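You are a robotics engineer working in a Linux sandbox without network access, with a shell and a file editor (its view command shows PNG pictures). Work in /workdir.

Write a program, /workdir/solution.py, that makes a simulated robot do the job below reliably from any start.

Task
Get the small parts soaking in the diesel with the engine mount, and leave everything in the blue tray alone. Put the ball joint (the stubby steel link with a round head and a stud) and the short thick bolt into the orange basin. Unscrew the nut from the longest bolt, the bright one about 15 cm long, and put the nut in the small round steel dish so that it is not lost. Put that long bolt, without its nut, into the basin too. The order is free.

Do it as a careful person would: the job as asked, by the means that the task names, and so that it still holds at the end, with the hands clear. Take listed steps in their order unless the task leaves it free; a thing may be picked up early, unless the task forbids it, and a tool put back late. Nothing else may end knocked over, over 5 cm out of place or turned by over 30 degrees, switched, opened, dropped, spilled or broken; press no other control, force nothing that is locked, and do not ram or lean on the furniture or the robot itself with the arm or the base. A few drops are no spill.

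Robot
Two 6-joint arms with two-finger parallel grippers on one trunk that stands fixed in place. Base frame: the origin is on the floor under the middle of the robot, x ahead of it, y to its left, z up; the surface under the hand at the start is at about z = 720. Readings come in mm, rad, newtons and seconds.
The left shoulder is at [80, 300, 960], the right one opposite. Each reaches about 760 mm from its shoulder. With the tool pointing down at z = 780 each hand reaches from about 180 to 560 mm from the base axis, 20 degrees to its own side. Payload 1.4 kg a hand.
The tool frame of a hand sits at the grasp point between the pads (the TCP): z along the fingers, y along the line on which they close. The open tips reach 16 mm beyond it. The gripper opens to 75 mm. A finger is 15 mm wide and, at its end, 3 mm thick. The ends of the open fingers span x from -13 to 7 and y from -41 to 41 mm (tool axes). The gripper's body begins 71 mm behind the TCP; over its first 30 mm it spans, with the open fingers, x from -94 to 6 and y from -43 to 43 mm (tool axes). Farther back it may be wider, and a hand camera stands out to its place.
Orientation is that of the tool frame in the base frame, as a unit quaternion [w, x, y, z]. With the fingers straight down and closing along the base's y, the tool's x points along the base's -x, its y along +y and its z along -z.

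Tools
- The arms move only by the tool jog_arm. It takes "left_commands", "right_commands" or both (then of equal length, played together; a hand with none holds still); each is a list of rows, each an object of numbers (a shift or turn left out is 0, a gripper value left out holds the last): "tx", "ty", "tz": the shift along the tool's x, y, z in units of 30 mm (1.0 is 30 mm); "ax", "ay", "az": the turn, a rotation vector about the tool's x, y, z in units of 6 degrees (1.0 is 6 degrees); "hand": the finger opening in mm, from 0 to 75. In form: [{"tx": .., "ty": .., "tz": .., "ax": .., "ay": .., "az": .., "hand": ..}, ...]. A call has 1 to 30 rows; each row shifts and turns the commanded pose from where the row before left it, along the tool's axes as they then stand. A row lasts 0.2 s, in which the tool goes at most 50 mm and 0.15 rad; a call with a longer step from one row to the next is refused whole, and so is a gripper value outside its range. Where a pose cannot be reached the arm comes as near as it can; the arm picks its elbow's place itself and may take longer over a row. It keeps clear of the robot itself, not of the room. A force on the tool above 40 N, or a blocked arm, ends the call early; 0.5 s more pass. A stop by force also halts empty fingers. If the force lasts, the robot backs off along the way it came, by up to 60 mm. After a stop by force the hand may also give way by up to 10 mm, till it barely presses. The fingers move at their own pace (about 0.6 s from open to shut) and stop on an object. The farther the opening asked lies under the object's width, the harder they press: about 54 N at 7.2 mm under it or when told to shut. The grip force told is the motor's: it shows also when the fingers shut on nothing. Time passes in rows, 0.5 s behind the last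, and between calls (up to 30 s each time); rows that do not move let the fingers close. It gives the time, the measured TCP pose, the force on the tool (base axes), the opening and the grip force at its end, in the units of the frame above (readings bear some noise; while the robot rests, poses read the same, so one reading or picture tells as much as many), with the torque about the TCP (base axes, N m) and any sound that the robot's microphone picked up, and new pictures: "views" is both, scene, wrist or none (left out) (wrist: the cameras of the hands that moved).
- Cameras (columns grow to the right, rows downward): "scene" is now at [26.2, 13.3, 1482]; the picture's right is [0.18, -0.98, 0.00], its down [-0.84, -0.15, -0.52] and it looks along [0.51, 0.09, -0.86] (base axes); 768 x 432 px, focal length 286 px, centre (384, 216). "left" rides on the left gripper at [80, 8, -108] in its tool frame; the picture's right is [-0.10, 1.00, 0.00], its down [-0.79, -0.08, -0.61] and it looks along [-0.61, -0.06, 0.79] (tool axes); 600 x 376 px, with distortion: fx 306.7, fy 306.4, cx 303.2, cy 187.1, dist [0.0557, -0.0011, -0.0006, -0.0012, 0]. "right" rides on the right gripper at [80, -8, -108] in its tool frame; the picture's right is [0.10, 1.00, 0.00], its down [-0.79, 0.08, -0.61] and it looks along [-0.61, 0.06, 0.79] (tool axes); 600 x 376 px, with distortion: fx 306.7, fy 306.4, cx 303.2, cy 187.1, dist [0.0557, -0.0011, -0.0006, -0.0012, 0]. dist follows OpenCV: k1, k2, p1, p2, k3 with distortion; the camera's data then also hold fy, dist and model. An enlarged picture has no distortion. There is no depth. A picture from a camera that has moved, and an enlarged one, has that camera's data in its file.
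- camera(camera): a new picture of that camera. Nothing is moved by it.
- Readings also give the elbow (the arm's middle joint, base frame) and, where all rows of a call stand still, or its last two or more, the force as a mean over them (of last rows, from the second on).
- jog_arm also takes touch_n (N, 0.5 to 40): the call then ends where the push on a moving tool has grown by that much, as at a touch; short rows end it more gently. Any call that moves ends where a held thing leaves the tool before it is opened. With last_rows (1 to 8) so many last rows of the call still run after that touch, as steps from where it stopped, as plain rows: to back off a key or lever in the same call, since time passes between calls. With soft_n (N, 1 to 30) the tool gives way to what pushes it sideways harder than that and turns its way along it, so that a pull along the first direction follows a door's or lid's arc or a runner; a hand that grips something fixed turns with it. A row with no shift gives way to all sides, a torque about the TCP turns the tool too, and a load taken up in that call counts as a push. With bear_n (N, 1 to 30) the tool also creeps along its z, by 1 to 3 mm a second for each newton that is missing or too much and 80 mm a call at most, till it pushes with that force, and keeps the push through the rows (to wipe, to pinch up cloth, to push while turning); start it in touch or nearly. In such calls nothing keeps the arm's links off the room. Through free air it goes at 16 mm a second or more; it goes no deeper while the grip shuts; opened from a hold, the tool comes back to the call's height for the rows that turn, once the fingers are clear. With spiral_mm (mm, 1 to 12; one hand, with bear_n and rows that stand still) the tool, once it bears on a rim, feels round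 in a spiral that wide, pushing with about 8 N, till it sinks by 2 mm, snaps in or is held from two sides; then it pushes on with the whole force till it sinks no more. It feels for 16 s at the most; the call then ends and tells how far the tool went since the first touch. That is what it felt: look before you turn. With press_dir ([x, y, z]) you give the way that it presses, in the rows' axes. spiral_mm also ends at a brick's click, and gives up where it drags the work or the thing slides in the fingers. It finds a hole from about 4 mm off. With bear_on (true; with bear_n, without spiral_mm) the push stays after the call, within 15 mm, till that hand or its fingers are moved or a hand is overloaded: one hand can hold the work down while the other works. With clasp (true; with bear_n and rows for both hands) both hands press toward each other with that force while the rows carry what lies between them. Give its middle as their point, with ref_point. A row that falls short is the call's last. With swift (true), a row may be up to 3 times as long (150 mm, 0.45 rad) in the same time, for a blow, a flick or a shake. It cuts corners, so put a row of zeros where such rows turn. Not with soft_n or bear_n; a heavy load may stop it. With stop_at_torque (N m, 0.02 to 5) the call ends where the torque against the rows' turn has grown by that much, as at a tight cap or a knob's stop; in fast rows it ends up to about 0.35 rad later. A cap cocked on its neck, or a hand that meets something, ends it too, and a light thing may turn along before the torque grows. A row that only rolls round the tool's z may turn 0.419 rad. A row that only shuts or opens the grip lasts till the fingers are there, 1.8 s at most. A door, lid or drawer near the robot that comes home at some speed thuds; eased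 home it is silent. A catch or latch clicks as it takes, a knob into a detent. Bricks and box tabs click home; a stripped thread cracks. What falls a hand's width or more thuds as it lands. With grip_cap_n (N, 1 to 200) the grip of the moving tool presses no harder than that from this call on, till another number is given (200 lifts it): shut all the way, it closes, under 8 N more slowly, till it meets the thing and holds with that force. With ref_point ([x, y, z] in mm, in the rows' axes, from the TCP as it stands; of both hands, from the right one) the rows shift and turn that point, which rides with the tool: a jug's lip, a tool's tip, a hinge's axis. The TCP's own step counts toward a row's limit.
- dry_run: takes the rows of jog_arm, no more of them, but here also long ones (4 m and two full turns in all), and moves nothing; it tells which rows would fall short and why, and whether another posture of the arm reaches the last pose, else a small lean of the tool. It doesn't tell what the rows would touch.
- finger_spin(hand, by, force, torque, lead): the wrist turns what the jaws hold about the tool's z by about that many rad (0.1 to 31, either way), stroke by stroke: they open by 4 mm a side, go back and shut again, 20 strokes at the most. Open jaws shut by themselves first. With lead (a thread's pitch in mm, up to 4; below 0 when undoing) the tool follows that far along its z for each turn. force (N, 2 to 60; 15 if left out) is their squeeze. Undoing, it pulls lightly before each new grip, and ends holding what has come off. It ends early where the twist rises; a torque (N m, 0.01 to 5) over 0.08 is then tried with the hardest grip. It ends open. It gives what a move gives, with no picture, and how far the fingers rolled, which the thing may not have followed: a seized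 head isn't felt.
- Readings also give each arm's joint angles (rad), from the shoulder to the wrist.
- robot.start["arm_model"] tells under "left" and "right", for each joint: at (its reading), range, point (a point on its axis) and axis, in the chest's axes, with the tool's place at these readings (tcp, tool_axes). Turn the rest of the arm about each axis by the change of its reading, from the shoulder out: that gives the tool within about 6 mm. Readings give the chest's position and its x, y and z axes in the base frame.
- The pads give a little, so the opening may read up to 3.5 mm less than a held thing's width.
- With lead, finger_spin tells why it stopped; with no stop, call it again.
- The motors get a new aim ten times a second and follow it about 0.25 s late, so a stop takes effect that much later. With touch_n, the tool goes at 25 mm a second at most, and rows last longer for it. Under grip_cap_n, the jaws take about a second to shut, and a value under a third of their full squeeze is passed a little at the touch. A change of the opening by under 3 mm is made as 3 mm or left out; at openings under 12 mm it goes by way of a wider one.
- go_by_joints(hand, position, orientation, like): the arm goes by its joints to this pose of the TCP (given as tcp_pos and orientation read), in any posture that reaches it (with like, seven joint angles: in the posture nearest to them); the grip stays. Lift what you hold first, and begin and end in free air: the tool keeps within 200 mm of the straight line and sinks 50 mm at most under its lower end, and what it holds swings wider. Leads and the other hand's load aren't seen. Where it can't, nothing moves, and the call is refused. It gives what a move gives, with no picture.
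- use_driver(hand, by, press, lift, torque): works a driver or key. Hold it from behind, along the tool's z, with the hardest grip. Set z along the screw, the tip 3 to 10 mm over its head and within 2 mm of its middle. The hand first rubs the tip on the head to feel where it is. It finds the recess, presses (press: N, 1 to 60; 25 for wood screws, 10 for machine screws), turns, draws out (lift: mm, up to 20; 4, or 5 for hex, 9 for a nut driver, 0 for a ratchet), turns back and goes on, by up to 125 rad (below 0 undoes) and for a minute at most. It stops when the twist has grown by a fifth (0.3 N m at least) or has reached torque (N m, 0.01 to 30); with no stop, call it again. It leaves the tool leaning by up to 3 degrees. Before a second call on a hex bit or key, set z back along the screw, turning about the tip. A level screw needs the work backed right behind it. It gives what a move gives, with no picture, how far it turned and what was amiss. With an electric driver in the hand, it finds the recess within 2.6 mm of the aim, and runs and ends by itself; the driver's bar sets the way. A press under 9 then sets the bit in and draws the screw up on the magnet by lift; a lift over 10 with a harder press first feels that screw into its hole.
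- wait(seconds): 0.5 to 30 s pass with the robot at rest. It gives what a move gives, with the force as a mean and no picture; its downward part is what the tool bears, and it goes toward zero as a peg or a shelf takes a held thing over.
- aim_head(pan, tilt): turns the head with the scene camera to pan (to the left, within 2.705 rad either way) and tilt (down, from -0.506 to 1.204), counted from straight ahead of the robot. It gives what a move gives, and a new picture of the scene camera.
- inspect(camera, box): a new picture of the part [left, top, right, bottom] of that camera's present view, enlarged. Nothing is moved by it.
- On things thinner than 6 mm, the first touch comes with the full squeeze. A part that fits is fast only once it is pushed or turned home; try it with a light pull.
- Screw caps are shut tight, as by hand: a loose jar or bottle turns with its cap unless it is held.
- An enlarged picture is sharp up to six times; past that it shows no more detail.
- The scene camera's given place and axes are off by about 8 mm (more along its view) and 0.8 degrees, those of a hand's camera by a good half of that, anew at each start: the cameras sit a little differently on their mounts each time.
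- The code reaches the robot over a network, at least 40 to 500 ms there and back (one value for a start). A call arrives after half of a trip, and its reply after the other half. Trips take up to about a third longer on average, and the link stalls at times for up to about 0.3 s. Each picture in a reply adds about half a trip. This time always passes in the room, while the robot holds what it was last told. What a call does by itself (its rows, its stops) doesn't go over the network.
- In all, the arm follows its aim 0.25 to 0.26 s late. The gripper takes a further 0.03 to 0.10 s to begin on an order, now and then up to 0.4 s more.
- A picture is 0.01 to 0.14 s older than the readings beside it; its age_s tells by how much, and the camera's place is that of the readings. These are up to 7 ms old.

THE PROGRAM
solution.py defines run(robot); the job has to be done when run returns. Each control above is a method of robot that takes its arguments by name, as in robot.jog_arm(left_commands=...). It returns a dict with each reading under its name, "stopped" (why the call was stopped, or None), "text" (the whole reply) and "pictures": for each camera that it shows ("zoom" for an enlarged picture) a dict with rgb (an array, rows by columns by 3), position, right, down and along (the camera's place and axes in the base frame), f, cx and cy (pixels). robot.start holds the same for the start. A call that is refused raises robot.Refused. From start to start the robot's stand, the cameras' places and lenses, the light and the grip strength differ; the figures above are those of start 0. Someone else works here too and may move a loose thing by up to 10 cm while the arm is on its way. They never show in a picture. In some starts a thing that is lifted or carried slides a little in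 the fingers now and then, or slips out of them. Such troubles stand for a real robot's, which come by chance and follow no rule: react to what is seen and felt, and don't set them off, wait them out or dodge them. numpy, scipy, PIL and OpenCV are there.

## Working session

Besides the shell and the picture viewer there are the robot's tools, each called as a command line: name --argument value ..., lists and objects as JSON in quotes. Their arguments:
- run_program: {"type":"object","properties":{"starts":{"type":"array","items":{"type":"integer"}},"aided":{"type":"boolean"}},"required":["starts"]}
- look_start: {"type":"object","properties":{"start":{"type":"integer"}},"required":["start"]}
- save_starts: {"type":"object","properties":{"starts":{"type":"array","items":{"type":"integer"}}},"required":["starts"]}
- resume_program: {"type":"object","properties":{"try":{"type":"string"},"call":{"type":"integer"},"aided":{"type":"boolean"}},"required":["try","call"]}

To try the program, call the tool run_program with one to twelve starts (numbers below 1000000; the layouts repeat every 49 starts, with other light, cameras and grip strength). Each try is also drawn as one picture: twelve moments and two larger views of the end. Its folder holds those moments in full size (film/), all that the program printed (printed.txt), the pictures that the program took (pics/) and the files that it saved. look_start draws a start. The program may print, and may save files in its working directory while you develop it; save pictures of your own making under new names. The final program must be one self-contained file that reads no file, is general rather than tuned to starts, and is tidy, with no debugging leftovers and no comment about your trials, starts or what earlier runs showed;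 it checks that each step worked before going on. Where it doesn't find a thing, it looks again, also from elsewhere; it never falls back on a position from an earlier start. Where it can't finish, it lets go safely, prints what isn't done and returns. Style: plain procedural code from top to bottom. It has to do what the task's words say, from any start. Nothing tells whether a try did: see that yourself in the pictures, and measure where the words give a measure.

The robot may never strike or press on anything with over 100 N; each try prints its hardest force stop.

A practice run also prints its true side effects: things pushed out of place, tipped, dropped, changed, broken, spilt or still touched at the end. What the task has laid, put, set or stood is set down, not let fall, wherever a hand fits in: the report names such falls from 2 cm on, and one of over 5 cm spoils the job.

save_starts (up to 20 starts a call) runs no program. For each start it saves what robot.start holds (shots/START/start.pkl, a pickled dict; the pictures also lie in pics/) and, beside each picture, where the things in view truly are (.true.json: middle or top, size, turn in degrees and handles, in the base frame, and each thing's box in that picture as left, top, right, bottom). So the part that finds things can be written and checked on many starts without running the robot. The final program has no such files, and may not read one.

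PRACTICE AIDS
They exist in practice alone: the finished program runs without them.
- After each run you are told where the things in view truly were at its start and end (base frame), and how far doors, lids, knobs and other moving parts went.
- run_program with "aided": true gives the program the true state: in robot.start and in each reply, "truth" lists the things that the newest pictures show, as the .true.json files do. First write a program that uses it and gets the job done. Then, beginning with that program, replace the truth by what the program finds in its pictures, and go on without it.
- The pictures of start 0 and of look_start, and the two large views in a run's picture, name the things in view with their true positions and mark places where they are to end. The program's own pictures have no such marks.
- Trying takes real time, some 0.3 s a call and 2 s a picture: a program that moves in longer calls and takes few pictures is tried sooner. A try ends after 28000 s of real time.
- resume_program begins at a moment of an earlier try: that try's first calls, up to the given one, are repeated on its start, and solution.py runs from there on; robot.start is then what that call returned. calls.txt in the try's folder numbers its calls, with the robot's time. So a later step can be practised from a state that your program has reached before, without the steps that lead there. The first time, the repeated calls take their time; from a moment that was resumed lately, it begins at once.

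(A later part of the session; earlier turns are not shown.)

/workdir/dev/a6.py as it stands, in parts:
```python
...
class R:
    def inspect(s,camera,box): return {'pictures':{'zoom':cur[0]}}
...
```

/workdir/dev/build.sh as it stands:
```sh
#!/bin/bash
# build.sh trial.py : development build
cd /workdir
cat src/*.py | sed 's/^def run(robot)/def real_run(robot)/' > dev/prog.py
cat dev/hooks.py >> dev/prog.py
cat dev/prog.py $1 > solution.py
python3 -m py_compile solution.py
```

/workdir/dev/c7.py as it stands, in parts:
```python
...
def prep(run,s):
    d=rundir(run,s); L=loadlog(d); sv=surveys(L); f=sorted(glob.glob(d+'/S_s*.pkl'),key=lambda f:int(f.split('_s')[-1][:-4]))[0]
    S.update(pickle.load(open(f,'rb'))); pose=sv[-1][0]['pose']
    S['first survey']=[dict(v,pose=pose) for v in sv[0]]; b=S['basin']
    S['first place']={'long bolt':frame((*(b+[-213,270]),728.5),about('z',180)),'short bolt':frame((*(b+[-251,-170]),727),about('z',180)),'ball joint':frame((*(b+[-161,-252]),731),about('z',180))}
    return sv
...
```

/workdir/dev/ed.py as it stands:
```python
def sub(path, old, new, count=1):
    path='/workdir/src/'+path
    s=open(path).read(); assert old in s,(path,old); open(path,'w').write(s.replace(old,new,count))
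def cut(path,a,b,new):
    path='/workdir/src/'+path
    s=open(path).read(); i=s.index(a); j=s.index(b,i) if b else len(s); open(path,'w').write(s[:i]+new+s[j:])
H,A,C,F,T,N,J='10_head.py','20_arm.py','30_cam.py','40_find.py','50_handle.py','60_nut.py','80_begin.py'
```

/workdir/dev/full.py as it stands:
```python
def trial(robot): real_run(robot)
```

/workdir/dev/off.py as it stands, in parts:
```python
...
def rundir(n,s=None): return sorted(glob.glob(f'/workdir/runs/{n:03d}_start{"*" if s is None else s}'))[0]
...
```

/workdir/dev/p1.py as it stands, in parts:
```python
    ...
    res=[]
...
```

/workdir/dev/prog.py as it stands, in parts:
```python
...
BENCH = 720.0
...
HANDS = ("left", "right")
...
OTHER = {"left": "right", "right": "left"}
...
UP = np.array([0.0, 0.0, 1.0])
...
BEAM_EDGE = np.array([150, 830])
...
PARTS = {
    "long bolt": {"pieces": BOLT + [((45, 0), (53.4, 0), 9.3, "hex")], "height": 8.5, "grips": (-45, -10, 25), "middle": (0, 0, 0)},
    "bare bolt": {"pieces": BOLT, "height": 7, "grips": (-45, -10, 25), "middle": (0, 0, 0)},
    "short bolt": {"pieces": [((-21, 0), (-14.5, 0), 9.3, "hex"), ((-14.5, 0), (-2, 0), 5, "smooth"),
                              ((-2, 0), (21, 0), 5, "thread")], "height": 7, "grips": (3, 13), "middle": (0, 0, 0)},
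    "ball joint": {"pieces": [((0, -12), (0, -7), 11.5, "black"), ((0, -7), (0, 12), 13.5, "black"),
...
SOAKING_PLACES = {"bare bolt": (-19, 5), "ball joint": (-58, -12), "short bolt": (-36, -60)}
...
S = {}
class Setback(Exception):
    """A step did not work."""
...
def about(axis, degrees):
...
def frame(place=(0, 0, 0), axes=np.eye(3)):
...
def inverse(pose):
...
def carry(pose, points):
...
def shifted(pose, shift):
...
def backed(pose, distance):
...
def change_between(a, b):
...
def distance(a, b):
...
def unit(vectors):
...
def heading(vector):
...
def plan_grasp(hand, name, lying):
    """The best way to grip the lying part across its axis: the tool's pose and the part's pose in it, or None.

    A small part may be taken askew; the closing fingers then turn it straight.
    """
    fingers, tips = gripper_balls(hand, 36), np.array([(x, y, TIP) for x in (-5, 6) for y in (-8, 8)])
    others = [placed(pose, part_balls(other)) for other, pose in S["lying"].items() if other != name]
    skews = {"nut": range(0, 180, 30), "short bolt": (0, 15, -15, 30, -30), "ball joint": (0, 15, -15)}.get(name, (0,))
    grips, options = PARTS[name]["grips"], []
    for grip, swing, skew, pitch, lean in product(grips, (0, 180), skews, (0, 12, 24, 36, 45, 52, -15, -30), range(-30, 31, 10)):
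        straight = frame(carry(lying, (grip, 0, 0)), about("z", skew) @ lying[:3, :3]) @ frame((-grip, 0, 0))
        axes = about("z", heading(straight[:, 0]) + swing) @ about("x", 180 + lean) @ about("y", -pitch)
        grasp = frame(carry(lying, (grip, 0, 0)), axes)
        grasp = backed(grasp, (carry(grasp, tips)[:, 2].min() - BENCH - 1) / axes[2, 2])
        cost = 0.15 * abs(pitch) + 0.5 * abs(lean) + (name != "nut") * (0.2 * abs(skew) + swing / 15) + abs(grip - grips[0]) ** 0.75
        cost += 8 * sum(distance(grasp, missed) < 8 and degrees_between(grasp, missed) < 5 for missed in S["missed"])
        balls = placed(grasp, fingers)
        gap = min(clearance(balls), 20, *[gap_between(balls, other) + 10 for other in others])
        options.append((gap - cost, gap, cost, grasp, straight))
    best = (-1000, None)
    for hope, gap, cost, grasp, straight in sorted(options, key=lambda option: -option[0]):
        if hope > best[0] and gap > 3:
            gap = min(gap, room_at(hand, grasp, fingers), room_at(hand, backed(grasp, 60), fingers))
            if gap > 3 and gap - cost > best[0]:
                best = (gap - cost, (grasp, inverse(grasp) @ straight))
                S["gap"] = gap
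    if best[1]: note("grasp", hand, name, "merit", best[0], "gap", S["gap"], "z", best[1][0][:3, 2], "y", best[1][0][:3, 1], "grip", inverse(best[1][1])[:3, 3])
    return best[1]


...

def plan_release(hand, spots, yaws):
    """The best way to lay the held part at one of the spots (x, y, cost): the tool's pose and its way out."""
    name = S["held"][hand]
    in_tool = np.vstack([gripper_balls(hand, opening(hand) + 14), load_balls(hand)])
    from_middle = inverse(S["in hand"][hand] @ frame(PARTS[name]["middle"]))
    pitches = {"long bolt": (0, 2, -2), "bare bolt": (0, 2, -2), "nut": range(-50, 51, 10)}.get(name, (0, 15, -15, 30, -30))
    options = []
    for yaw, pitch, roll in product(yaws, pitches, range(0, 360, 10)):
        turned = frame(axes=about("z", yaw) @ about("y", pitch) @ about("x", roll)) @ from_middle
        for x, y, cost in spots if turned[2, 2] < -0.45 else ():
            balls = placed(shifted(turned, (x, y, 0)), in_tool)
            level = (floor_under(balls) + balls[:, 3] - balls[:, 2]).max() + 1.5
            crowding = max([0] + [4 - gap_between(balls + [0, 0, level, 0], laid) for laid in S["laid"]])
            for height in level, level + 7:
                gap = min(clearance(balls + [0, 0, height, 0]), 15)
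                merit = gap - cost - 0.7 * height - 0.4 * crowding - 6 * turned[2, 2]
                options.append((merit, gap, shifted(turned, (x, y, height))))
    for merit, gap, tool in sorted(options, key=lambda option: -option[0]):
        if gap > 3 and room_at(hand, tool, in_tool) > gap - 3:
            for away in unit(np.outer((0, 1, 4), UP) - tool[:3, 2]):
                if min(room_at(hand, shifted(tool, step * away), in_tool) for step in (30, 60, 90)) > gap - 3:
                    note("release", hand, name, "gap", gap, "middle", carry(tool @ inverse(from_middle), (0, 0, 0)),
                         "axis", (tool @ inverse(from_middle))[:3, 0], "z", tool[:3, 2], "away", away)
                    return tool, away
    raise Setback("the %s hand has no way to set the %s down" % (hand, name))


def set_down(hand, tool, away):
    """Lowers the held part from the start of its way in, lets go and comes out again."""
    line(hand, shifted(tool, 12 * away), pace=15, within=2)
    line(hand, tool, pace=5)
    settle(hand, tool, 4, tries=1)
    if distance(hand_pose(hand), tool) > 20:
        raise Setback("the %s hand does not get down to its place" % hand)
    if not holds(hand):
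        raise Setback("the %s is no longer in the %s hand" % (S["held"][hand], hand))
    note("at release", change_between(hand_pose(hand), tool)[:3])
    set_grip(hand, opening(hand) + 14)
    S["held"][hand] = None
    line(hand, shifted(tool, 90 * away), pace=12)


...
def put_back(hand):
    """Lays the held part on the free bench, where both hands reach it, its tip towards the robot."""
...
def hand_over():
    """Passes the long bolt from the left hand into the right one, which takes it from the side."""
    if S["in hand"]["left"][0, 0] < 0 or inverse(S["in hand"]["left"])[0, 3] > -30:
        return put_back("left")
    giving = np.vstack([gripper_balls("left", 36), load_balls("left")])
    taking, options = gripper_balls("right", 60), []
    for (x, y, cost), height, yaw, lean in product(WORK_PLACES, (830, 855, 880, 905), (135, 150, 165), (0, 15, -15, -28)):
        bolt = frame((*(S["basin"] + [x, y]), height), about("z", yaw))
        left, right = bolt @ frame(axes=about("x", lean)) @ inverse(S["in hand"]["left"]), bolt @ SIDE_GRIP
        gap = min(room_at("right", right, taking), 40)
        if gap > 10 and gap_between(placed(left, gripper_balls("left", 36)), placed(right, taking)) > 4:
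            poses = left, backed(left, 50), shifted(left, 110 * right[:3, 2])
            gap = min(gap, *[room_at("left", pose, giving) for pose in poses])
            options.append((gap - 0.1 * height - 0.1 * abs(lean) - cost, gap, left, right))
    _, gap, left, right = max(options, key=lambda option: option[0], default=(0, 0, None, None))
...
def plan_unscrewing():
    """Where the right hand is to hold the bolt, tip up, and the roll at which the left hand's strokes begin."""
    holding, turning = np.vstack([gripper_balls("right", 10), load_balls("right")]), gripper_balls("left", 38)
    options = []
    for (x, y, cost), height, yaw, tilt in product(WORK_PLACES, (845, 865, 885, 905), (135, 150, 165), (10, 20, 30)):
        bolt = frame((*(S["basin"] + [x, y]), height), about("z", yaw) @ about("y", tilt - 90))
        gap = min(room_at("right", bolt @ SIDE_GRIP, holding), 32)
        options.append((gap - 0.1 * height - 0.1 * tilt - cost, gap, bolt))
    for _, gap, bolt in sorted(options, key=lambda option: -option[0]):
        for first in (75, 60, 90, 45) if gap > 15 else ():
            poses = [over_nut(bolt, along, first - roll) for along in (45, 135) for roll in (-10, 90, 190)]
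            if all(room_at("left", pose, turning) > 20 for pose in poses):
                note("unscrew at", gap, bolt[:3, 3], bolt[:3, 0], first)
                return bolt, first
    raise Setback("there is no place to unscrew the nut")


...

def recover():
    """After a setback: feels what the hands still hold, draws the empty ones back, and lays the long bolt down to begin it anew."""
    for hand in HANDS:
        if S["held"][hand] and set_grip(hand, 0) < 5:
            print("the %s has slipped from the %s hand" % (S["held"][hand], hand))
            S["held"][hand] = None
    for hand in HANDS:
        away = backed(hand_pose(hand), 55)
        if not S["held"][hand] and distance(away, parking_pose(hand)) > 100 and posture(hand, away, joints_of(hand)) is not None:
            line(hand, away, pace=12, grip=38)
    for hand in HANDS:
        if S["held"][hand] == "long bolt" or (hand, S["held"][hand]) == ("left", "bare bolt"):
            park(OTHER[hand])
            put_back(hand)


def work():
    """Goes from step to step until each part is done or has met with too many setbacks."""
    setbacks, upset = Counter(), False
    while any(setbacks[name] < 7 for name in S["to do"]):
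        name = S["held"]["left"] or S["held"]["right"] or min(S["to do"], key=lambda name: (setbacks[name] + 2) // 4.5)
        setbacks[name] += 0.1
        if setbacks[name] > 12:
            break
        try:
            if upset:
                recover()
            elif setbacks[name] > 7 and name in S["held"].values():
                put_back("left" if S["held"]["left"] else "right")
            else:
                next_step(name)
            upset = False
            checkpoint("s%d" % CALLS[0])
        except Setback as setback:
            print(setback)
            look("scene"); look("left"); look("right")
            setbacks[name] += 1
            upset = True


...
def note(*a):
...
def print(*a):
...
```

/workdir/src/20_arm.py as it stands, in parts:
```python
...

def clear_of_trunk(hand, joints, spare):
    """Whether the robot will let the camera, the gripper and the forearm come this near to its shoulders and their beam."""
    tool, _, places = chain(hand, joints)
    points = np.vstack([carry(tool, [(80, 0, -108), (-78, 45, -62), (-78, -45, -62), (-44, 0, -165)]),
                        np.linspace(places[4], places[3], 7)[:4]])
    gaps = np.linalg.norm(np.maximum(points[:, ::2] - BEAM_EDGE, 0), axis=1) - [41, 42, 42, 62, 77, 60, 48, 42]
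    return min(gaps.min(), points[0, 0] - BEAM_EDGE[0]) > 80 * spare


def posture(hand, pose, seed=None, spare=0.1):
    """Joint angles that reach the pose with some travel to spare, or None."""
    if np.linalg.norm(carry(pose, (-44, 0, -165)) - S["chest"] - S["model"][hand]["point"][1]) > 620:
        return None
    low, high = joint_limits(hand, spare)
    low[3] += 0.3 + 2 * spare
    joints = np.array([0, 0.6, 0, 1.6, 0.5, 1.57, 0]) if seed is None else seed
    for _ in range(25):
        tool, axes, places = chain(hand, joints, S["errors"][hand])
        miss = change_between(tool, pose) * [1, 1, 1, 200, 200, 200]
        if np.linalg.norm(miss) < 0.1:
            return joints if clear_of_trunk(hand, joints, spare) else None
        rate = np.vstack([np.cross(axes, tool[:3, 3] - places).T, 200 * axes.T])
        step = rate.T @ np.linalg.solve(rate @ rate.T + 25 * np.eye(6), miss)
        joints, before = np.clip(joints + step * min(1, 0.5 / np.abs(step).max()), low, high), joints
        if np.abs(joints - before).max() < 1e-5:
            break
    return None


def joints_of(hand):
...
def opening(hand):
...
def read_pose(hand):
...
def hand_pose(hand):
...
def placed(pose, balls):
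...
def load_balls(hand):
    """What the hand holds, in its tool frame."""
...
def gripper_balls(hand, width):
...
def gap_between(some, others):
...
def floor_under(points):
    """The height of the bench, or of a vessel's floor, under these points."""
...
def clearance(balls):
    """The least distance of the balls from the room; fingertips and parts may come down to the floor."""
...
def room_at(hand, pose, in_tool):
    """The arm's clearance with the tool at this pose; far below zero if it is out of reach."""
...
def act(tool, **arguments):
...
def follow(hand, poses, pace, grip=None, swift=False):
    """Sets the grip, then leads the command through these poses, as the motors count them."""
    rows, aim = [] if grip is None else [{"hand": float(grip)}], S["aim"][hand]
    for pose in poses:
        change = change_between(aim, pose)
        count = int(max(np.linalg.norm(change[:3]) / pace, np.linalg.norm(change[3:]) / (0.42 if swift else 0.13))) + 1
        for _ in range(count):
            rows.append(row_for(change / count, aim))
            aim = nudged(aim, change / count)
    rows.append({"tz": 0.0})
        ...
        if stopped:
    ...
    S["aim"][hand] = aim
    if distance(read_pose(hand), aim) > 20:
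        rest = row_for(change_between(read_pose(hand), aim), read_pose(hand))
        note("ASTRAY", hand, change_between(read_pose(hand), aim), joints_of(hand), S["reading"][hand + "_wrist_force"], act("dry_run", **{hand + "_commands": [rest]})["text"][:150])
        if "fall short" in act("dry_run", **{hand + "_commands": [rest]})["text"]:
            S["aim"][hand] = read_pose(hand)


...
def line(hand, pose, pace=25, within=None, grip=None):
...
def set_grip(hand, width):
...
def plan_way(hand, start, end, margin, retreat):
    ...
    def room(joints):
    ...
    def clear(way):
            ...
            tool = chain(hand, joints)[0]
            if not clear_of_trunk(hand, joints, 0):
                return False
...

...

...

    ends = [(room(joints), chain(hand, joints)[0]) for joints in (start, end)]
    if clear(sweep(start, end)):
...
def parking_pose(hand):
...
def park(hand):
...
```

```bash
cd /workdir; python3 - <<'E'
import sys; sys.path.insert(0,'dev')
from ed import *
sub(A,'''def clear_of_trunk(hand, joints, spare):
    """Whether the robot will let the camera, the gripper and the forearm come this near to its shoulders and their beam."""''','''def gap_to_trunk(hand, joints):
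    """How much nearer the robot would let the camera, the gripper and the forearm come to its shoulders and their beam."""''')
sub(A,'return min(gaps.min(), points[0, 0] - BEAM_EDGE[0]) > 80 * spare','return min(gaps.min(), points[0, 0] - BEAM_EDGE[0])')
sub(A,'if clear_of_trunk(hand, joints, spare) else None','if gap_to_trunk(hand, joints) > 80 * spare else None')
sub(A,'if not clear_of_trunk(hand, joints, 0):','if gap_to_trunk(hand, joints) < to_trunk:')
sub(A,'''    ends = [(room(joints)''','''    to_trunk = min(4, gap_to_trunk(hand, start) - 1, gap_to_trunk(hand, end) - 1)
    ends = [(room(joints)''')
E
for s in 18 20 21 22 23 25 27; do echo == $s; grep -A30 "release right ball" runs/024_start$s/notes.txt | grep "release right ball\|at release\|truth ball" | tail -6 | sed 's/  */ /g' | cut -c1-150; done
```

```text
== 18
[772] truth ball joint [546.0, -165.0, 755.0] 22.0
[775] truth ball joint [543.0, -167.0, 751.0] 22.0
[776] truth ball joint [542.0, -168.0, 749.0] 22.0
[779] truth ball joint [543.0, -168.0, 745.0] 22.0
[782] at release [ 0.88 0.2 -3.66]
[782] truth ball joint [543.0, -170.0, 738.0] 22.0
== 20
[804] truth ball joint [521.0, -129.0, 832.0] 25.0
[806] truth ball joint [540.0, -119.0, 753.0] 25.0
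[810] truth ball joint [547.0, -116.0, 756.0] 25.0
[813] truth ball joint [545.0, -117.0, 744.0] 25.0
[814] at release [3.12 1.18 0.75]
[814] truth ball joint [547.0, -118.0, 737.0] 26.0
== 21
[719] truth ball joint [658.0, -98.0, 768.0] -173.0
[721] truth ball joint [655.0, -100.0, 766.0] -173.0
[722] truth ball joint [665.0, -100.0, 769.0] -173.0
[724] truth ball joint [666.0, -99.0, 766.0] -173.0
[725] at release [-1.97 -0.2 -5.33]
[725] truth ball joint [671.0, -91.0, 738.0] -167.0
== 22
[701] truth ball joint [593.0, -166.0, 750.0] 28.0
[702] truth ball joint [589.0, -167.0, 748.0] 28.0
[704] truth ball joint [593.0, -166.0, 750.0] 28.0
[705] truth ball joint [596.0, -165.0, 744.0] 28.0
[706] at release [-0.46 -0.01 -1.85]
[706] truth ball joint [599.0, -166.0, 736.0] 28.0
== 23
[726] truth ball joint [565.0, -131.0, 827.0] 27.0
[728] truth ball joint [571.0, -129.0, 829.0] 27.0
[729] truth ball joint [596.0, -119.0, 755.0] 27.0
[732] truth ball joint [601.0, -117.0, 745.0] 27.0
[733] at release [-2.77 -1.08 -0.97]
[733] truth ball joint [603.0, -117.0, 737.0] 25.0
== 25
[734] truth ball joint [595.0, -69.0, 750.0] 27.0
[736] truth ball joint [593.0, -70.0, 747.0] 27.0
[737] truth ball joint [599.0, -67.0, 751.0] 27.0
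[739] truth ball joint [602.0, -65.0, 746.0] 27.0
[740] at release [-2.91 -1.63 -3.83]
[740] truth ball joint [602.0, -64.0, 744.0] 26.0
== 27
[767] truth ball joint [644.0, -120.0, 751.0] 26.0
[770] truth ball joint [645.0, -119.0, 749.0] 26.0
[774] truth ball joint [654.0, -115.0, 760.0] 26.0
[776] truth ball joint [650.0, -117.0, 744.0] 26.0
[777] at release [-0.65 -0.73 -1.04]
[777] truth ball joint [651.0, -117.0, 737.0] 28.0
```

View /workdir/runs/024_start21/film.png

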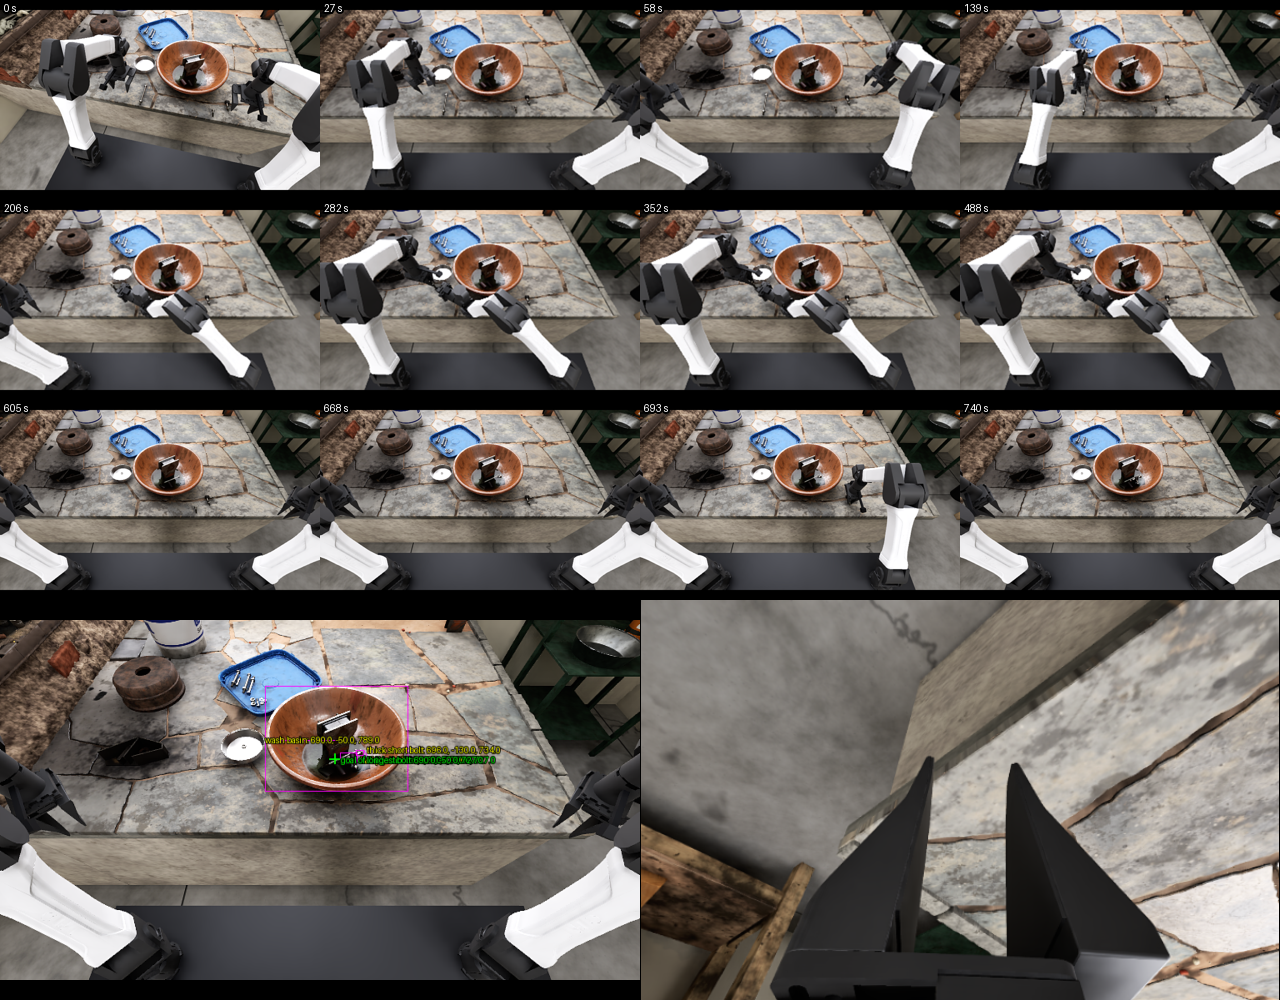

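```bash
cd /workdir; grep -h "release right\|release left" runs/024_start{18,20,21,22,23,25,27}/notes.txt | sed 's/  */ /g' | cut -c7-150 | sort | awk '{print}' ; grep -B8 "release right ball" runs/024_start21/notes.txt | grep checkp
```

```text
release left nut gap 15 middle [619. 220. 745.6] axis [-0.93 0.13 -0.34] z [ 0.34 -0.05 -0.94] away [-0.34 0.05 0.94]
release left nut gap 15 middle [619. 270. 745.6] axis [-0.94 0.05 -0.34] z [ 0.34 -0.02 -0.94] away [-0.34 0.02 0.94]
release left nut gap 15 middle [669. 270. 745.29] axis [-0.77 0.04 -0.64] z [ 0.64 -0.03 -0.77] away [-0.64 0.03 0.77]
release left nut gap 15 middle [669. 320. 745.56] axis [-0.87 -0.03 -0.5 ] z [ 0.5 0.02 -0.87] away [-0.5 -0.02 0.87]
release left nut gap 15 middle [670. 221. 745.29] axis [-0.76 0.1 -0.64] z [ 0.64 -0.08 -0.77] away [-0.64 0.08 0.77]
release left nut gap 15 middle [719. 270. 744.8] axis [-0.64 0.03 -0.77] z [ 0.77 -0.03 -0.64] away [-0.77 0.03 0.64]
release left nut gap 15 middle [720. 270. 744.8] axis [-0.64 0.03 -0.77] z [ 0.77 -0.03 -0.64] away [-0.77 0.03 0.64]
release right ball joint gap 14.5 middle [ 554.77 -155.39 743.66] axis [ 0.48 -0.84 0.26] z [ 0.03 -0.05 -1. ] away [-0.03 0.05 1. ]
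release right ball joint gap 15 middle [ 554.77 -105.39 749.27] axis [ 0.48 -0.84 0.26] z [ 0.31 0.14 -0.94] away [-0.31 -0.14 0.94]
release right ball joint gap 15 middle [ 605.77 -107.39 749.27] axis [ 0.48 -0.84 0.26] z [ 0.31 0.14 -0.94] away [-0.31 -0.14 0.94]
release right ball joint gap 15 middle [ 606.77 -156.39 749.27] axis [ 0.48 -0.84 0.26] z [ 0.31 0.14 -0.94] away [-0.31 -0.14 0.94]
release right ball joint gap 15 middle [ 655.77 -105.39 756.84] axis [-0.26 0.97 -0. ] z [ 0.53 -0.07 -0.85] away [-0.53 0.07 0.85]
release right ball joint gap 15 middle [ 655.77 -107.39 749.27] axis [ 0.48 -0.84 0.26] z [ 0.31 0.14 -0.94] away [-0.31 -0.14 0.94]
release right ball joint gap 15 middle [605.77 -57.39 749.27] axis [ 0.48 -0.84 0.26] z [ 0.31 0.14 -0.94] away [-0.31 -0.14 0.94]
release right bare bolt gap 13.67 middle [668.92 -78.17 744.34] axis [-0.41 0.91 -0.03] z [ 0.6 0.24 -0.77] away [-0.6 -0.24 0.77]
release right bare bolt gap 13.77 middle [ 567.92 -128.17 742.81] axis [ 0.5 -0.87 -0.03] z [ 0.28 0.2 -0.94] away [-0.28 -0.2 0.94]
release right bare bolt gap 14.13 middle [618.92 -30.17 745.33] axis [-0.41 0.91 -0.03] z [ 0.47 0.18 -0.87] away [-0.47 -0.18 0.87]
release right bare bolt gap 15 middle [ 619.92 -129.17 744.76] axis [ 0.5 -0.87 -0.03] z [ 0.28 0.2 -0.94] away [-0.28 -0.2 0.94]
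release right bare bolt gap 15 middle [567.92 -78.17 741.9 ] axis [-0.5 0.87 -0.03] z [ 0.31 0.14 -0.94] away [-0.31 -0.14 0.94]
release right bare bolt gap 15 middle [618.92 -80.17 742.91] axis [-0.5 0.87 -0.03] z [ 0.31 0.14 -0.94] away [-0.31 -0.14 0.94]
release right bare bolt gap 15 middle [668.92 -80.17 743.66] axis [-0.5 0.87 -0.03] z [ 0.45 0.22 -0.87] away [-0.45 -0.22 0.87]
release right short bolt gap 13.81 middle [ 698.82 -137.96 740.19] axis [-0.25 0.93 -0.26] z [ 0.72 -0.4 -0.57] away [-0.4 0.23 0.89]
release right short bolt gap 13.97 middle [ 698.82 -135.96 739.36] axis [-0.25 0.93 -0.26] z [ 0.72 -0.4 -0.57] away [-0.4 0.23 0.89]
release right short bolt gap 15 middle [ 597.82 -135.96 737.58] axis [-0.48 0.84 -0.26] z [ 0.58 -0.38 -0.72] away [-0.31 0.2 0.93]
release right short bolt gap 15 middle [ 597.82 -185.96 737.58] axis [-0.48 0.84 -0.26] z [ 0.51 -0.21 -0.83] away [-0.51 0.21 0.83]
release right short bolt gap 15 middle [ 648.82 -137.96 739.34] axis [ 0. 0.97 -0.26] z [ 0.59 -0.57 -0.57] away [-0.13 0.12 0.98]
release right short bolt gap 15 middle [ 649.82 -186.96 738.56] axis [-0.48 0.84 -0.26] z [ 0.58 -0.38 -0.72] away [-0.58 0.38 0.72]
release right short bolt gap 15 middle [648.82 -87.96 738.56] axis [-0.48 0.84 -0.26] z [ 0.58 -0.38 -0.72] away [-0.58 0.38 0.72]
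[693] checkpoint s378 calls 378
```

```bash
cd /workdir; dev/build.sh dev/full.py; cat > dev/p4.py <<'E'
from off import *
import inspect
src=inspect.getsource(plan_release)
def variant(expr, pitches=None):
    s=src.replace("0.7 * height",expr)
    if pitches: s=s.replace("(0, 15, -15, 30, -30)",pitches)
    s=s.replace('"gap", gap,','"gap", gap, "top", placed(tool, load_balls(hand))[:, 2].max(), "mean", placed(tool, load_balls(hand))[:, 2].mean(),')
    s=s.replace("            crowding =","            lean = placed(turned, load)[:, 2]\n            crowding =").replace("    options = []","    options, load = [], load_balls(hand)")
    exec(s,prog.__dict__)
def go(hand='right'):
    name=S['held'][hand]
    spots = [(*carry(S["mount"], (*np.add(SOAKING_PLACES[name], shift), 0))[:2], 0.5 * np.hypot(*shift)) for shift in ((0, 0), (-6, 0), (-14, 0), (-4, 12), (-4, -12))]
    turns = (90, -90, 84, -84, 96, -96) if name == "bare bolt" else range(0, 360, 15)
    t=time.time(); prog.plan_release(hand, spots, heading(S["mount"][:, 0]) + np.array(turns)); print(round(time.time()-t))
for s in (21,27,20):
    for f in sorted(glob.glob(rundir(24,s)+'/S_s*.pkl')):
        d=pickle.load(open(f,'rb'))
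        if d['held']['right']=='ball joint':
            S.update(d); print(s,S['errors']['right'][:7])
            for e in ("0.7 * height","0.7 * height - 0.7 * lean.max()","1.2 * height - 0.5 * lean.max()"):
                variant(e); go()
E
cd dev; python3 p4.py | sed 's/  */ /g'
```

```text
21 [-0. 0. 0. 0. -0.02 -0.02 0.01]
release right ball joint gap 15 top 767.84 mean 755.76 middle [ 655.77 -105.39 756.84] axis [-0.26 0.97 -0. ] z [ 0.53 -0.07 -0.85] away [-0.53 0.07 0.85]
6
release right ball joint gap 15 top 767.84 mean 755.76 middle [ 655.77 -105.39 756.84] axis [-0.26 0.97 -0. ] z [ 0.53 -0.07 -0.85] away [-0.53 0.07 0.85]
7
release right ball joint gap 15 top 767.84 mean 755.76 middle [ 655.77 -105.39 756.84] axis [-0.26 0.97 -0. ] z [ 0.53 -0.07 -0.85] away [-0.53 0.07 0.85]
6
27 [ 0.01 0. 0. 0. 0.02 0.03 -0.03]
release right ball joint gap 15 top 757.5 mean 748.65 middle [ 655.77 -107.39 749.27] axis [ 0.48 -0.84 0.26] z [ 0.31 0.14 -0.94] away [-0.31 -0.14 0.94]
5
release right ball joint gap 15 top 757.5 mean 748.65 middle [ 655.77 -107.39 749.27] axis [ 0.48 -0.84 0.26] z [ 0.31 0.14 -0.94] away [-0.31 -0.14 0.94]
6
release right ball joint gap 15 top 757.5 mean 748.65 middle [ 655.77 -107.39 749.27] axis [ 0.48 -0.84 0.26] z [ 0.31 0.14 -0.94] away [-0.31 -0.14 0.94]
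5
20 [ 0.01 -0. 0. 0. -0.05 0.02 -0.03]
release right ball joint gap 15 top 757.5 mean 748.65 middle [ 554.77 -105.39 749.27] axis [ 0.48 -0.84 0.26] z [ 0.31 0.14 -0.94] away [-0.31 -0.14 0.94]
4
release right ball joint gap 14.98 top 750.97 mean 746.77 middle [ 554.77 -105.39 747.15] axis [-0.5 0.87 -0. ] z [ 0.25 -0.1 -0.96] away [-0.25 0.1 0.96]
6
release right ball joint gap 14.98 top 750.97 mean 746.77 middle [ 554.77 -105.39 747.15] axis [-0.5 0.87 -0. ] z [ 0.25 -0.1 -0.96] away [-0.25 0.1 0.96]
6
```

```bash
cd /workdir/dev; python3 - <<'E'
s=open('p4.py').read()
s=s.replace("0.5 * np.hypot(*shift)) for shift in ((0, 0), (-6, 0), (-14, 0), (-4, 12), (-4, -12))]","0.3 * np.hypot(*shift)) for shift in SH]")
s=s[:s.index("for s in (21")]+'''
SH=((0, 0), (-6, 0), (-14, 0), (-4, 12), (-4, -12), (-14, -12), (-14, 12),(-22,0))
for s in (21,27,25):
    for f in sorted(glob.glob(rundir(24,s)+'/S_s*.pkl')):
        d=pickle.load(open(f,'rb'))
        if d['held']['right']=='ball joint':
            S.update(d); print(s,S['errors']['right'][:7])
            for e,p in (("0.7 * height - 0.7 * lean.max()",None),("1.2 * height - 0.7 * lean.max()","range(-30,31,10)"),):
                variant(e,p); go()
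'''
open('p4.py','w').write(s)
E
python3 p4.py | sed 's/  */ /g'
```

```text
21 [-0. 0. 0. 0. -0.02 -0.02 0.01]
release right ball joint gap 15 top 767.84 mean 755.76 middle [ 655.77 -105.39 756.84] axis [-0.26 0.97 -0. ] z [ 0.53 -0.07 -0.85] away [-0.53 0.07 0.85]
13
release right ball joint gap 15 top 761.22 mean 749.68 middle [ 650.57 -108.39 750.76] axis [ 0.47 -0.81 0.34] z [ 0.35 0.06 -0.93] away [-0.35 -0.06 0.93]
16
27 [ 0.01 0. 0. 0. 0.02 0.03 -0.03]
release right ball joint gap 15 top 757.5 mean 748.65 middle [ 655.77 -107.39 749.27] axis [ 0.48 -0.84 0.26] z [ 0.31 0.14 -0.94] away [-0.31 -0.14 0.94]
10
release right ball joint gap 11.69 top 757.86 mean 747.68 middle [ 655.77 -107.39 747.85] axis [ 0.49 -0.85 0.17] z [ 0.27 0.21 -0.94] away [-0.27 -0.21 0.94]
15
25 [ 0. 0. 0. 0. 0.01 -0.01 0. ]
release right ball joint gap 15 top 757.5 mean 748.65 middle [605.77 -57.39 749.27] axis [ 0.48 -0.84 0.26] z [ 0.31 0.14 -0.94] away [-0.31 -0.14 0.94]
10
release right ball joint gap 15 top 757.86 mean 747.68 middle [596.31 -49. 747.85] axis [ 0.49 -0.85 0.17] z [ 0.27 0.21 -0.94] away [-0.27 -0.21 0.94]
15
```

```bash
cd /workdir; python3 - <<'E'
import sys; sys.path.insert(0,'dev')
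from ed import *
cut(T,'def plan_release','def set_down','''def plan_release(hand, spots, yaws):
    """The best way to lay the held part low and flat at one of the spots (x, y, cost): the tool's pose and its way out."""
    name, load = S["held"][hand], load_balls(hand)
    in_tool = np.vstack([gripper_balls(hand, opening(hand) + 14), load])
    from_middle = inverse(S["in hand"][hand] @ frame(PARTS[name]["middle"]))
    pitches = {"long bolt": (0, 2, -2), "bare bolt": (0, 2, -2), "nut": range(-50, 51, 10)}.get(name, range(-30, 31, 10))
    options = []
    for yaw, pitch, roll in product(yaws, pitches, range(0, 360, 10)):
        turned = frame(axes=about("z", yaw) @ about("y", pitch) @ about("x", roll)) @ from_middle
        for x, y, cost in spots if turned[2, 2] < -0.45 else ():
            balls = placed(shifted(turned, (x, y, 0)), in_tool)
            level = (floor_under(balls) + balls[:, 3] - balls[:, 2]).max() + 1.5
            cost += 6 * turned[2, 2] + 0.6 * balls[-len(load):, 2].max()
            options += [(cost + height, shifted(turned, (x, y, height))) for height in (level, level + 6)]
    best = (-np.inf, None)
    for cost, tool in sorted(options, key=lambda option: option[0]):
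        if 15 - cost < best[0]:
            break
        balls = placed(tool, in_tool)
        gap = min(clearance(balls), 15)
        merit = gap - cost - 0.4 * max([0] + [4 - gap_between(balls, laid) for laid in S["laid"]])
        if gap > 3 and merit > best[0] and room_at(hand, tool, in_tool) > gap - 3:
            for away in unit(np.outer((0, 1, 4), UP) - tool[:3, 2]):
                if min(room_at(hand, shifted(tool, step * away), in_tool) for step in (30, 60, 90)) > gap - 3:
                    best = (merit, (tool, away))
                    S["gap"] = gap
                    break
    if best[1] is None:
        raise Setback("the %s hand has no way to set the %s down" % (hand, name))
    tool, away = best[1]; note("release", hand, name, "gap", S["gap"], "middle", carry(tool @ inverse(from_middle), (0, 0, 0)), "top", placed(tool, load)[:, 2].max(), "axis", (tool @ inverse(from_middle))[:3, 0], "z", tool[:3, 2], "away", away)
    return best[1]


''')
sub(T,'''0.5 * np.hypot(*shift))
                 for shift in ((0, 0), (-6, 0), (-14, 0), (-4, 12), (-4, -12))]''','''0.4 * np.hypot(*shift))
                 for shift in ((0, 0), (-6, 0), (-14, 0), (-4, 12), (-4, -12))]''')
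E
dev/build.sh dev/full.py; (python3 dev/fake.py 0 1 2 > /tmp/f1.txt 2>&1 &  python3 dev/fake.py 3 4 5 > /tmp/f2.txt 2>&1; wait); cat /tmp/f1.txt /tmp/f2.txt | grep -v "grasp \[\|gripped\|at release\|feel\|^0\|^off\|load\|passed\|^grasp" | sed 's/  */ /g' | cut -c1-170
```

```text
----- 0 [ 590. -100.]
handover 40 [396.24 180.1 905. ] [0.71 0.71 0. ] [ 0.18 0.18 -0.97]
travel right 45 47 top 1028.24
unscrew at 32 [392. 190. 865.] [-0.12 0.12 0.98] 75
release left nut gap 15 middle [620. 220. 745.6] top 747.83 axis [-0.93 0.13 -0.34] z [ 0.34 -0.05 -0.94] away [-0.34 0.05 0.94]
release right bare bolt gap 14.38 middle [ 568.92 -132.17 740.99] top 740.99 axis [-0.5 0.87 0. ] z [ 0.3 0.17 -0.94] away [-0.3 -0.17 0.94]
release right short bolt gap 15 middle [ 589.36 -181.57 738.09] top 741.73 axis [ 0. 0.98 -0.17] z [ 0.46 -0.54 -0.71] away [-0.1 0.11 0.99]
travel right 45 42 top 935.83
release right ball joint gap 14.5 middle [ 555.77 -159.39 742.13] top 749.07 axis [ 0.49 -0.85 0.17] z [-0.02 0.03 -1. ] away [ 0.02 -0.03 1. ]
44.90568137168884
----- 1 [640. 0.]
handover 40 [446.24 320.1 880. ] [0.71 0.71 0. ] [ 0.18 0.18 -0.97]
travel right 45 46 top 1020.49
unscrew at 32 [442. 290. 865.] [-0.12 0.12 0.98] 45
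release left nut gap 15 middle [670. 320. 745.29] top 749.47 axis [-0.77 -0.03 -0.64] z [ 0.64 0.02 -0.77] away [-0.64 -0.02 0.77]
release right bare bolt gap 14.83 middle [618.92 -32.17 742.63] top 742.63 axis [-0.41 0.91 0. ] z [ 0.46 0.2 -0.87] away [-0.46 -0.2 0.87]
release right short bolt gap 15 middle [648.82 -89.96 744.1 ] top 744.1 axis [-0.71 0.71 -0. ] z [ 0.51 -0.07 -0.86] away [-0.51 0.07 0.86]
release right ball joint gap 15 middle [605.77 -59.39 750.62] top 761.09 axis [ 0.47 -0.81 0.34] z [ 0.35 0.06 -0.93] away [-0.35 -0.06 0.93]
56.66272807121277
----- 2 [590. -50.]
handover 40 [396.24 270.1 880. ] [0.71 0.71 0. ] [ 0. 0. -1.]
travel right 45 44 top 1028.28
unscrew at 32 [392. 240. 865.] [-0.12 0.12 0.98] 60
release left nut gap 15 middle [620. 270. 745.6] top 747.83 axis [-0.94 0.05 -0.34] z [ 0.34 -0.02 -0.94] away [-0.34 0.02 0.94]
release right bare bolt gap 14.39 middle [568.92 -82.17 741. ] top 741.0 axis [-0.5 0.87 0. ] z [ 0.3 0.17 -0.94] away [-0.3 -0.17 0.94]
release right short bolt gap 15 middle [ 598.82 -139.96 741.41] top 745.05 axis [-0.49 0.85 -0.17] z [ 0.55 -0.32 -0.77] away [-0.55 0.32 0.77]
release right ball joint gap 15 middle [ 555.77 -109.39 745.03] top 750.27 axis [ 0.49 -0.85 0.17] z [ 0.13 0.12 -0.98] away [-0.13 -0.12 0.98]
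51.30177187919617
----- 3 [690. -50.]
handover 40 [496.24 270.1 880. ] [0.71 0.71 0. ] [ 0.33 0.33 -0.88]
 way right hand_over 35 None 7.0
 way right hand_over 30 (43, 1000) 2.7
travel right 30 43 top 1000.11
unscrew at 32 [492. 240. 865.] [-0.17 0.04 0.98] 75
 way right unscrew 35 None 1.9
 way right unscrew 30 (24, 910) 1.1
travel right 30 24 top 910.0
release left nut gap 15 middle [720. 270. 744.8] top 749.78 axis [-0.64 0.03 -0.77] z [ 0.77 -0.03 -0.64] away [-0.77 0.03 0.64]
release right bare bolt gap 14.93 middle [668.92 -82.17 742.53] top 742.53 axis [-0.41 0.91 0. ] z [ 0.46 0.2 -0.87] away [-0.46 -0.2 0.87]
 way right put_in_basin 35 None 1.4
 way right put_in_basin 30 None 1.5
 way right put_in_basin 25 (30, 1025) 2.4
travel right 25 30 top 1025.14
release right short bolt gap 15 middle [ 698.82 -139.96 741.41] top 745.05 axis [-0.49 0.85 -0.17] z [ 0.66 -0.24 -0.71] away [-0.36 0.13 0.92]
release right ball joint gap 15 middle [ 655.77 -109.39 750.62] top 761.09 axis [ 0.47 -0.81 0.34] z [ 0.35 0.06 -0.93] away [-0.35 -0.06 0.93]
76.86756443977356
----- 4 [ 640. -100.]
handover 40 [446.24 220.1 880. ] [0.71 0.71 0. ] [ 0.18 0.18 -0.97]
travel right 45 47 top 1036.99
unscrew at 32 [442. 190. 865.] [-0.12 0.12 0.98] 75
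release left nut gap 15 middle [670. 220. 745.29] top 749.47 axis [-0.76 0.1 -0.64] z [ 0.64 -0.08 -0.77] away [-0.64 0.08 0.77]
release right bare bolt gap 14.37 middle [ 618.92 -132.17 741.12] top 741.12 axis [ 0.5 -0.87 0. ] z [ 0.3 0.17 -0.94] away [-0.3 -0.17 0.94]
release right short bolt gap 15 middle [ 648.82 -189.96 741.41] top 745.05 axis [-0.49 0.85 -0.17] z [ 0.55 -0.32 -0.77] away [-0.55 0.32 0.77]
release right ball joint gap 15 middle [ 605.77 -159.39 745.03] top 750.27 axis [ 0.49 -0.85 0.17] z [ 0.13 0.12 -0.98] away [-0.13 -0.12 0.98]
50.6757230758667
----- 5 [640. -50.]
handover 40 [446.24 270.1 880. ] [0.71 0.71 0. ] [ 0.18 0.18 -0.97]
travel right 45 44 top 1028.31
unscrew at 32 [442. 240. 865.] [-0.12 0.12 0.98] 60
release left nut gap 15 middle [670. 270. 745.29] top 749.47 axis [-0.77 0.04 -0.64] z [ 0.64 -0.03 -0.77] away [-0.64 0.03 0.77]
release right bare bolt gap 14.38 middle [618.92 -82.17 740.98] top 740.98 axis [-0.5 0.87 0. ] z [ 0.3 0.17 -0.94] away [-0.3 -0.17 0.94]
release right short bolt gap 15 middle [ 648.82 -139.96 741.41] top 745.05 axis [-0.49 0.85 -0.17] z [ 0.55 -0.32 -0.77] away [-0.55 0.32 0.77]
release right ball joint gap 15 middle [ 605.77 -109.39 745.03] top 750.27 axis [ 0.49 -0.85 0.17] z [ 0.13 0.12 -0.98] away [-0.13 -0.12 0.98]
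46.670581102371216
```

```bash
cd /workdir; python3 - <<'E'
import sys; sys.path.insert(0,'dev')
from ed import *
sub(N,'(830, 855, 880, 905), (135, 150, 165), (0, 15, -15, -28)','(830, 855, 880, 905), (135, 150), (0, 15, -15, -28)')
sub(N,'(845, 865, 885, 905), (135, 150, 165), (10, 20, 30)','(845, 865, 885), (135, 150), (10, 20, 30)')
cut(J,'def recover','def work','''def recover():
    """After a setback: feels what the hands still hold, draws them back, and lays the long bolt down to begin it anew."""
    for hand in HANDS:
        if S["held"][hand] and set_grip(hand, 0) < 5:
            print("the %s has slipped from the %s hand" % (S["held"][hand], hand))
            S["held"][hand] = None
    for hand in HANDS:
        away = backed(hand_pose(hand), 55)
        if not S["held"][hand] and distance(away, parking_pose(hand)) > 100 and posture(hand, away, joints_of(hand), 0.03) is not None:
            line(hand, away, pace=12, grip=38)
    for hand in HANDS:
        name, raised = S["held"][hand], shifted(hand_pose(hand), 25 * UP)
        if name and not S["held"][OTHER[hand]]:
            park(OTHER[hand])
            if raised[2, 3] < BENCH + 130 and room_at(hand, raised, gripper_balls(hand, opening(hand))) > 10:
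                line(hand, raised)
            if name == "long bolt" or (hand, name) == ("left", "bare bolt"):
                put_back(hand)


''')
sub(A,'''        note("ASTRAY", hand, change_between(read_pose(hand), aim), joints_of(hand), S["reading"][hand + "_wrist_force"], act("dry_run", **{hand + "_commands": [rest]})["text"][:150])
        if "fall short" in act("dry_run", **{hand + "_commands": [rest]})["text"]:
''','''        if "fall short" in act("dry_run", **{hand + "_commands": [rest]})["text"]:
            note("ASTRAY", hand, change_between(read_pose(hand), aim), joints_of(hand), act("dry_run", **{hand + "_commands": [rest]})["text"][:150])
''')
sub(A,'''    if distance(read_pose(hand), aim) > 20:
''','''    if distance(read_pose(hand), aim) > 25:
''')
E
dev/build.sh dev/full.py
```

```text
(no output)
```

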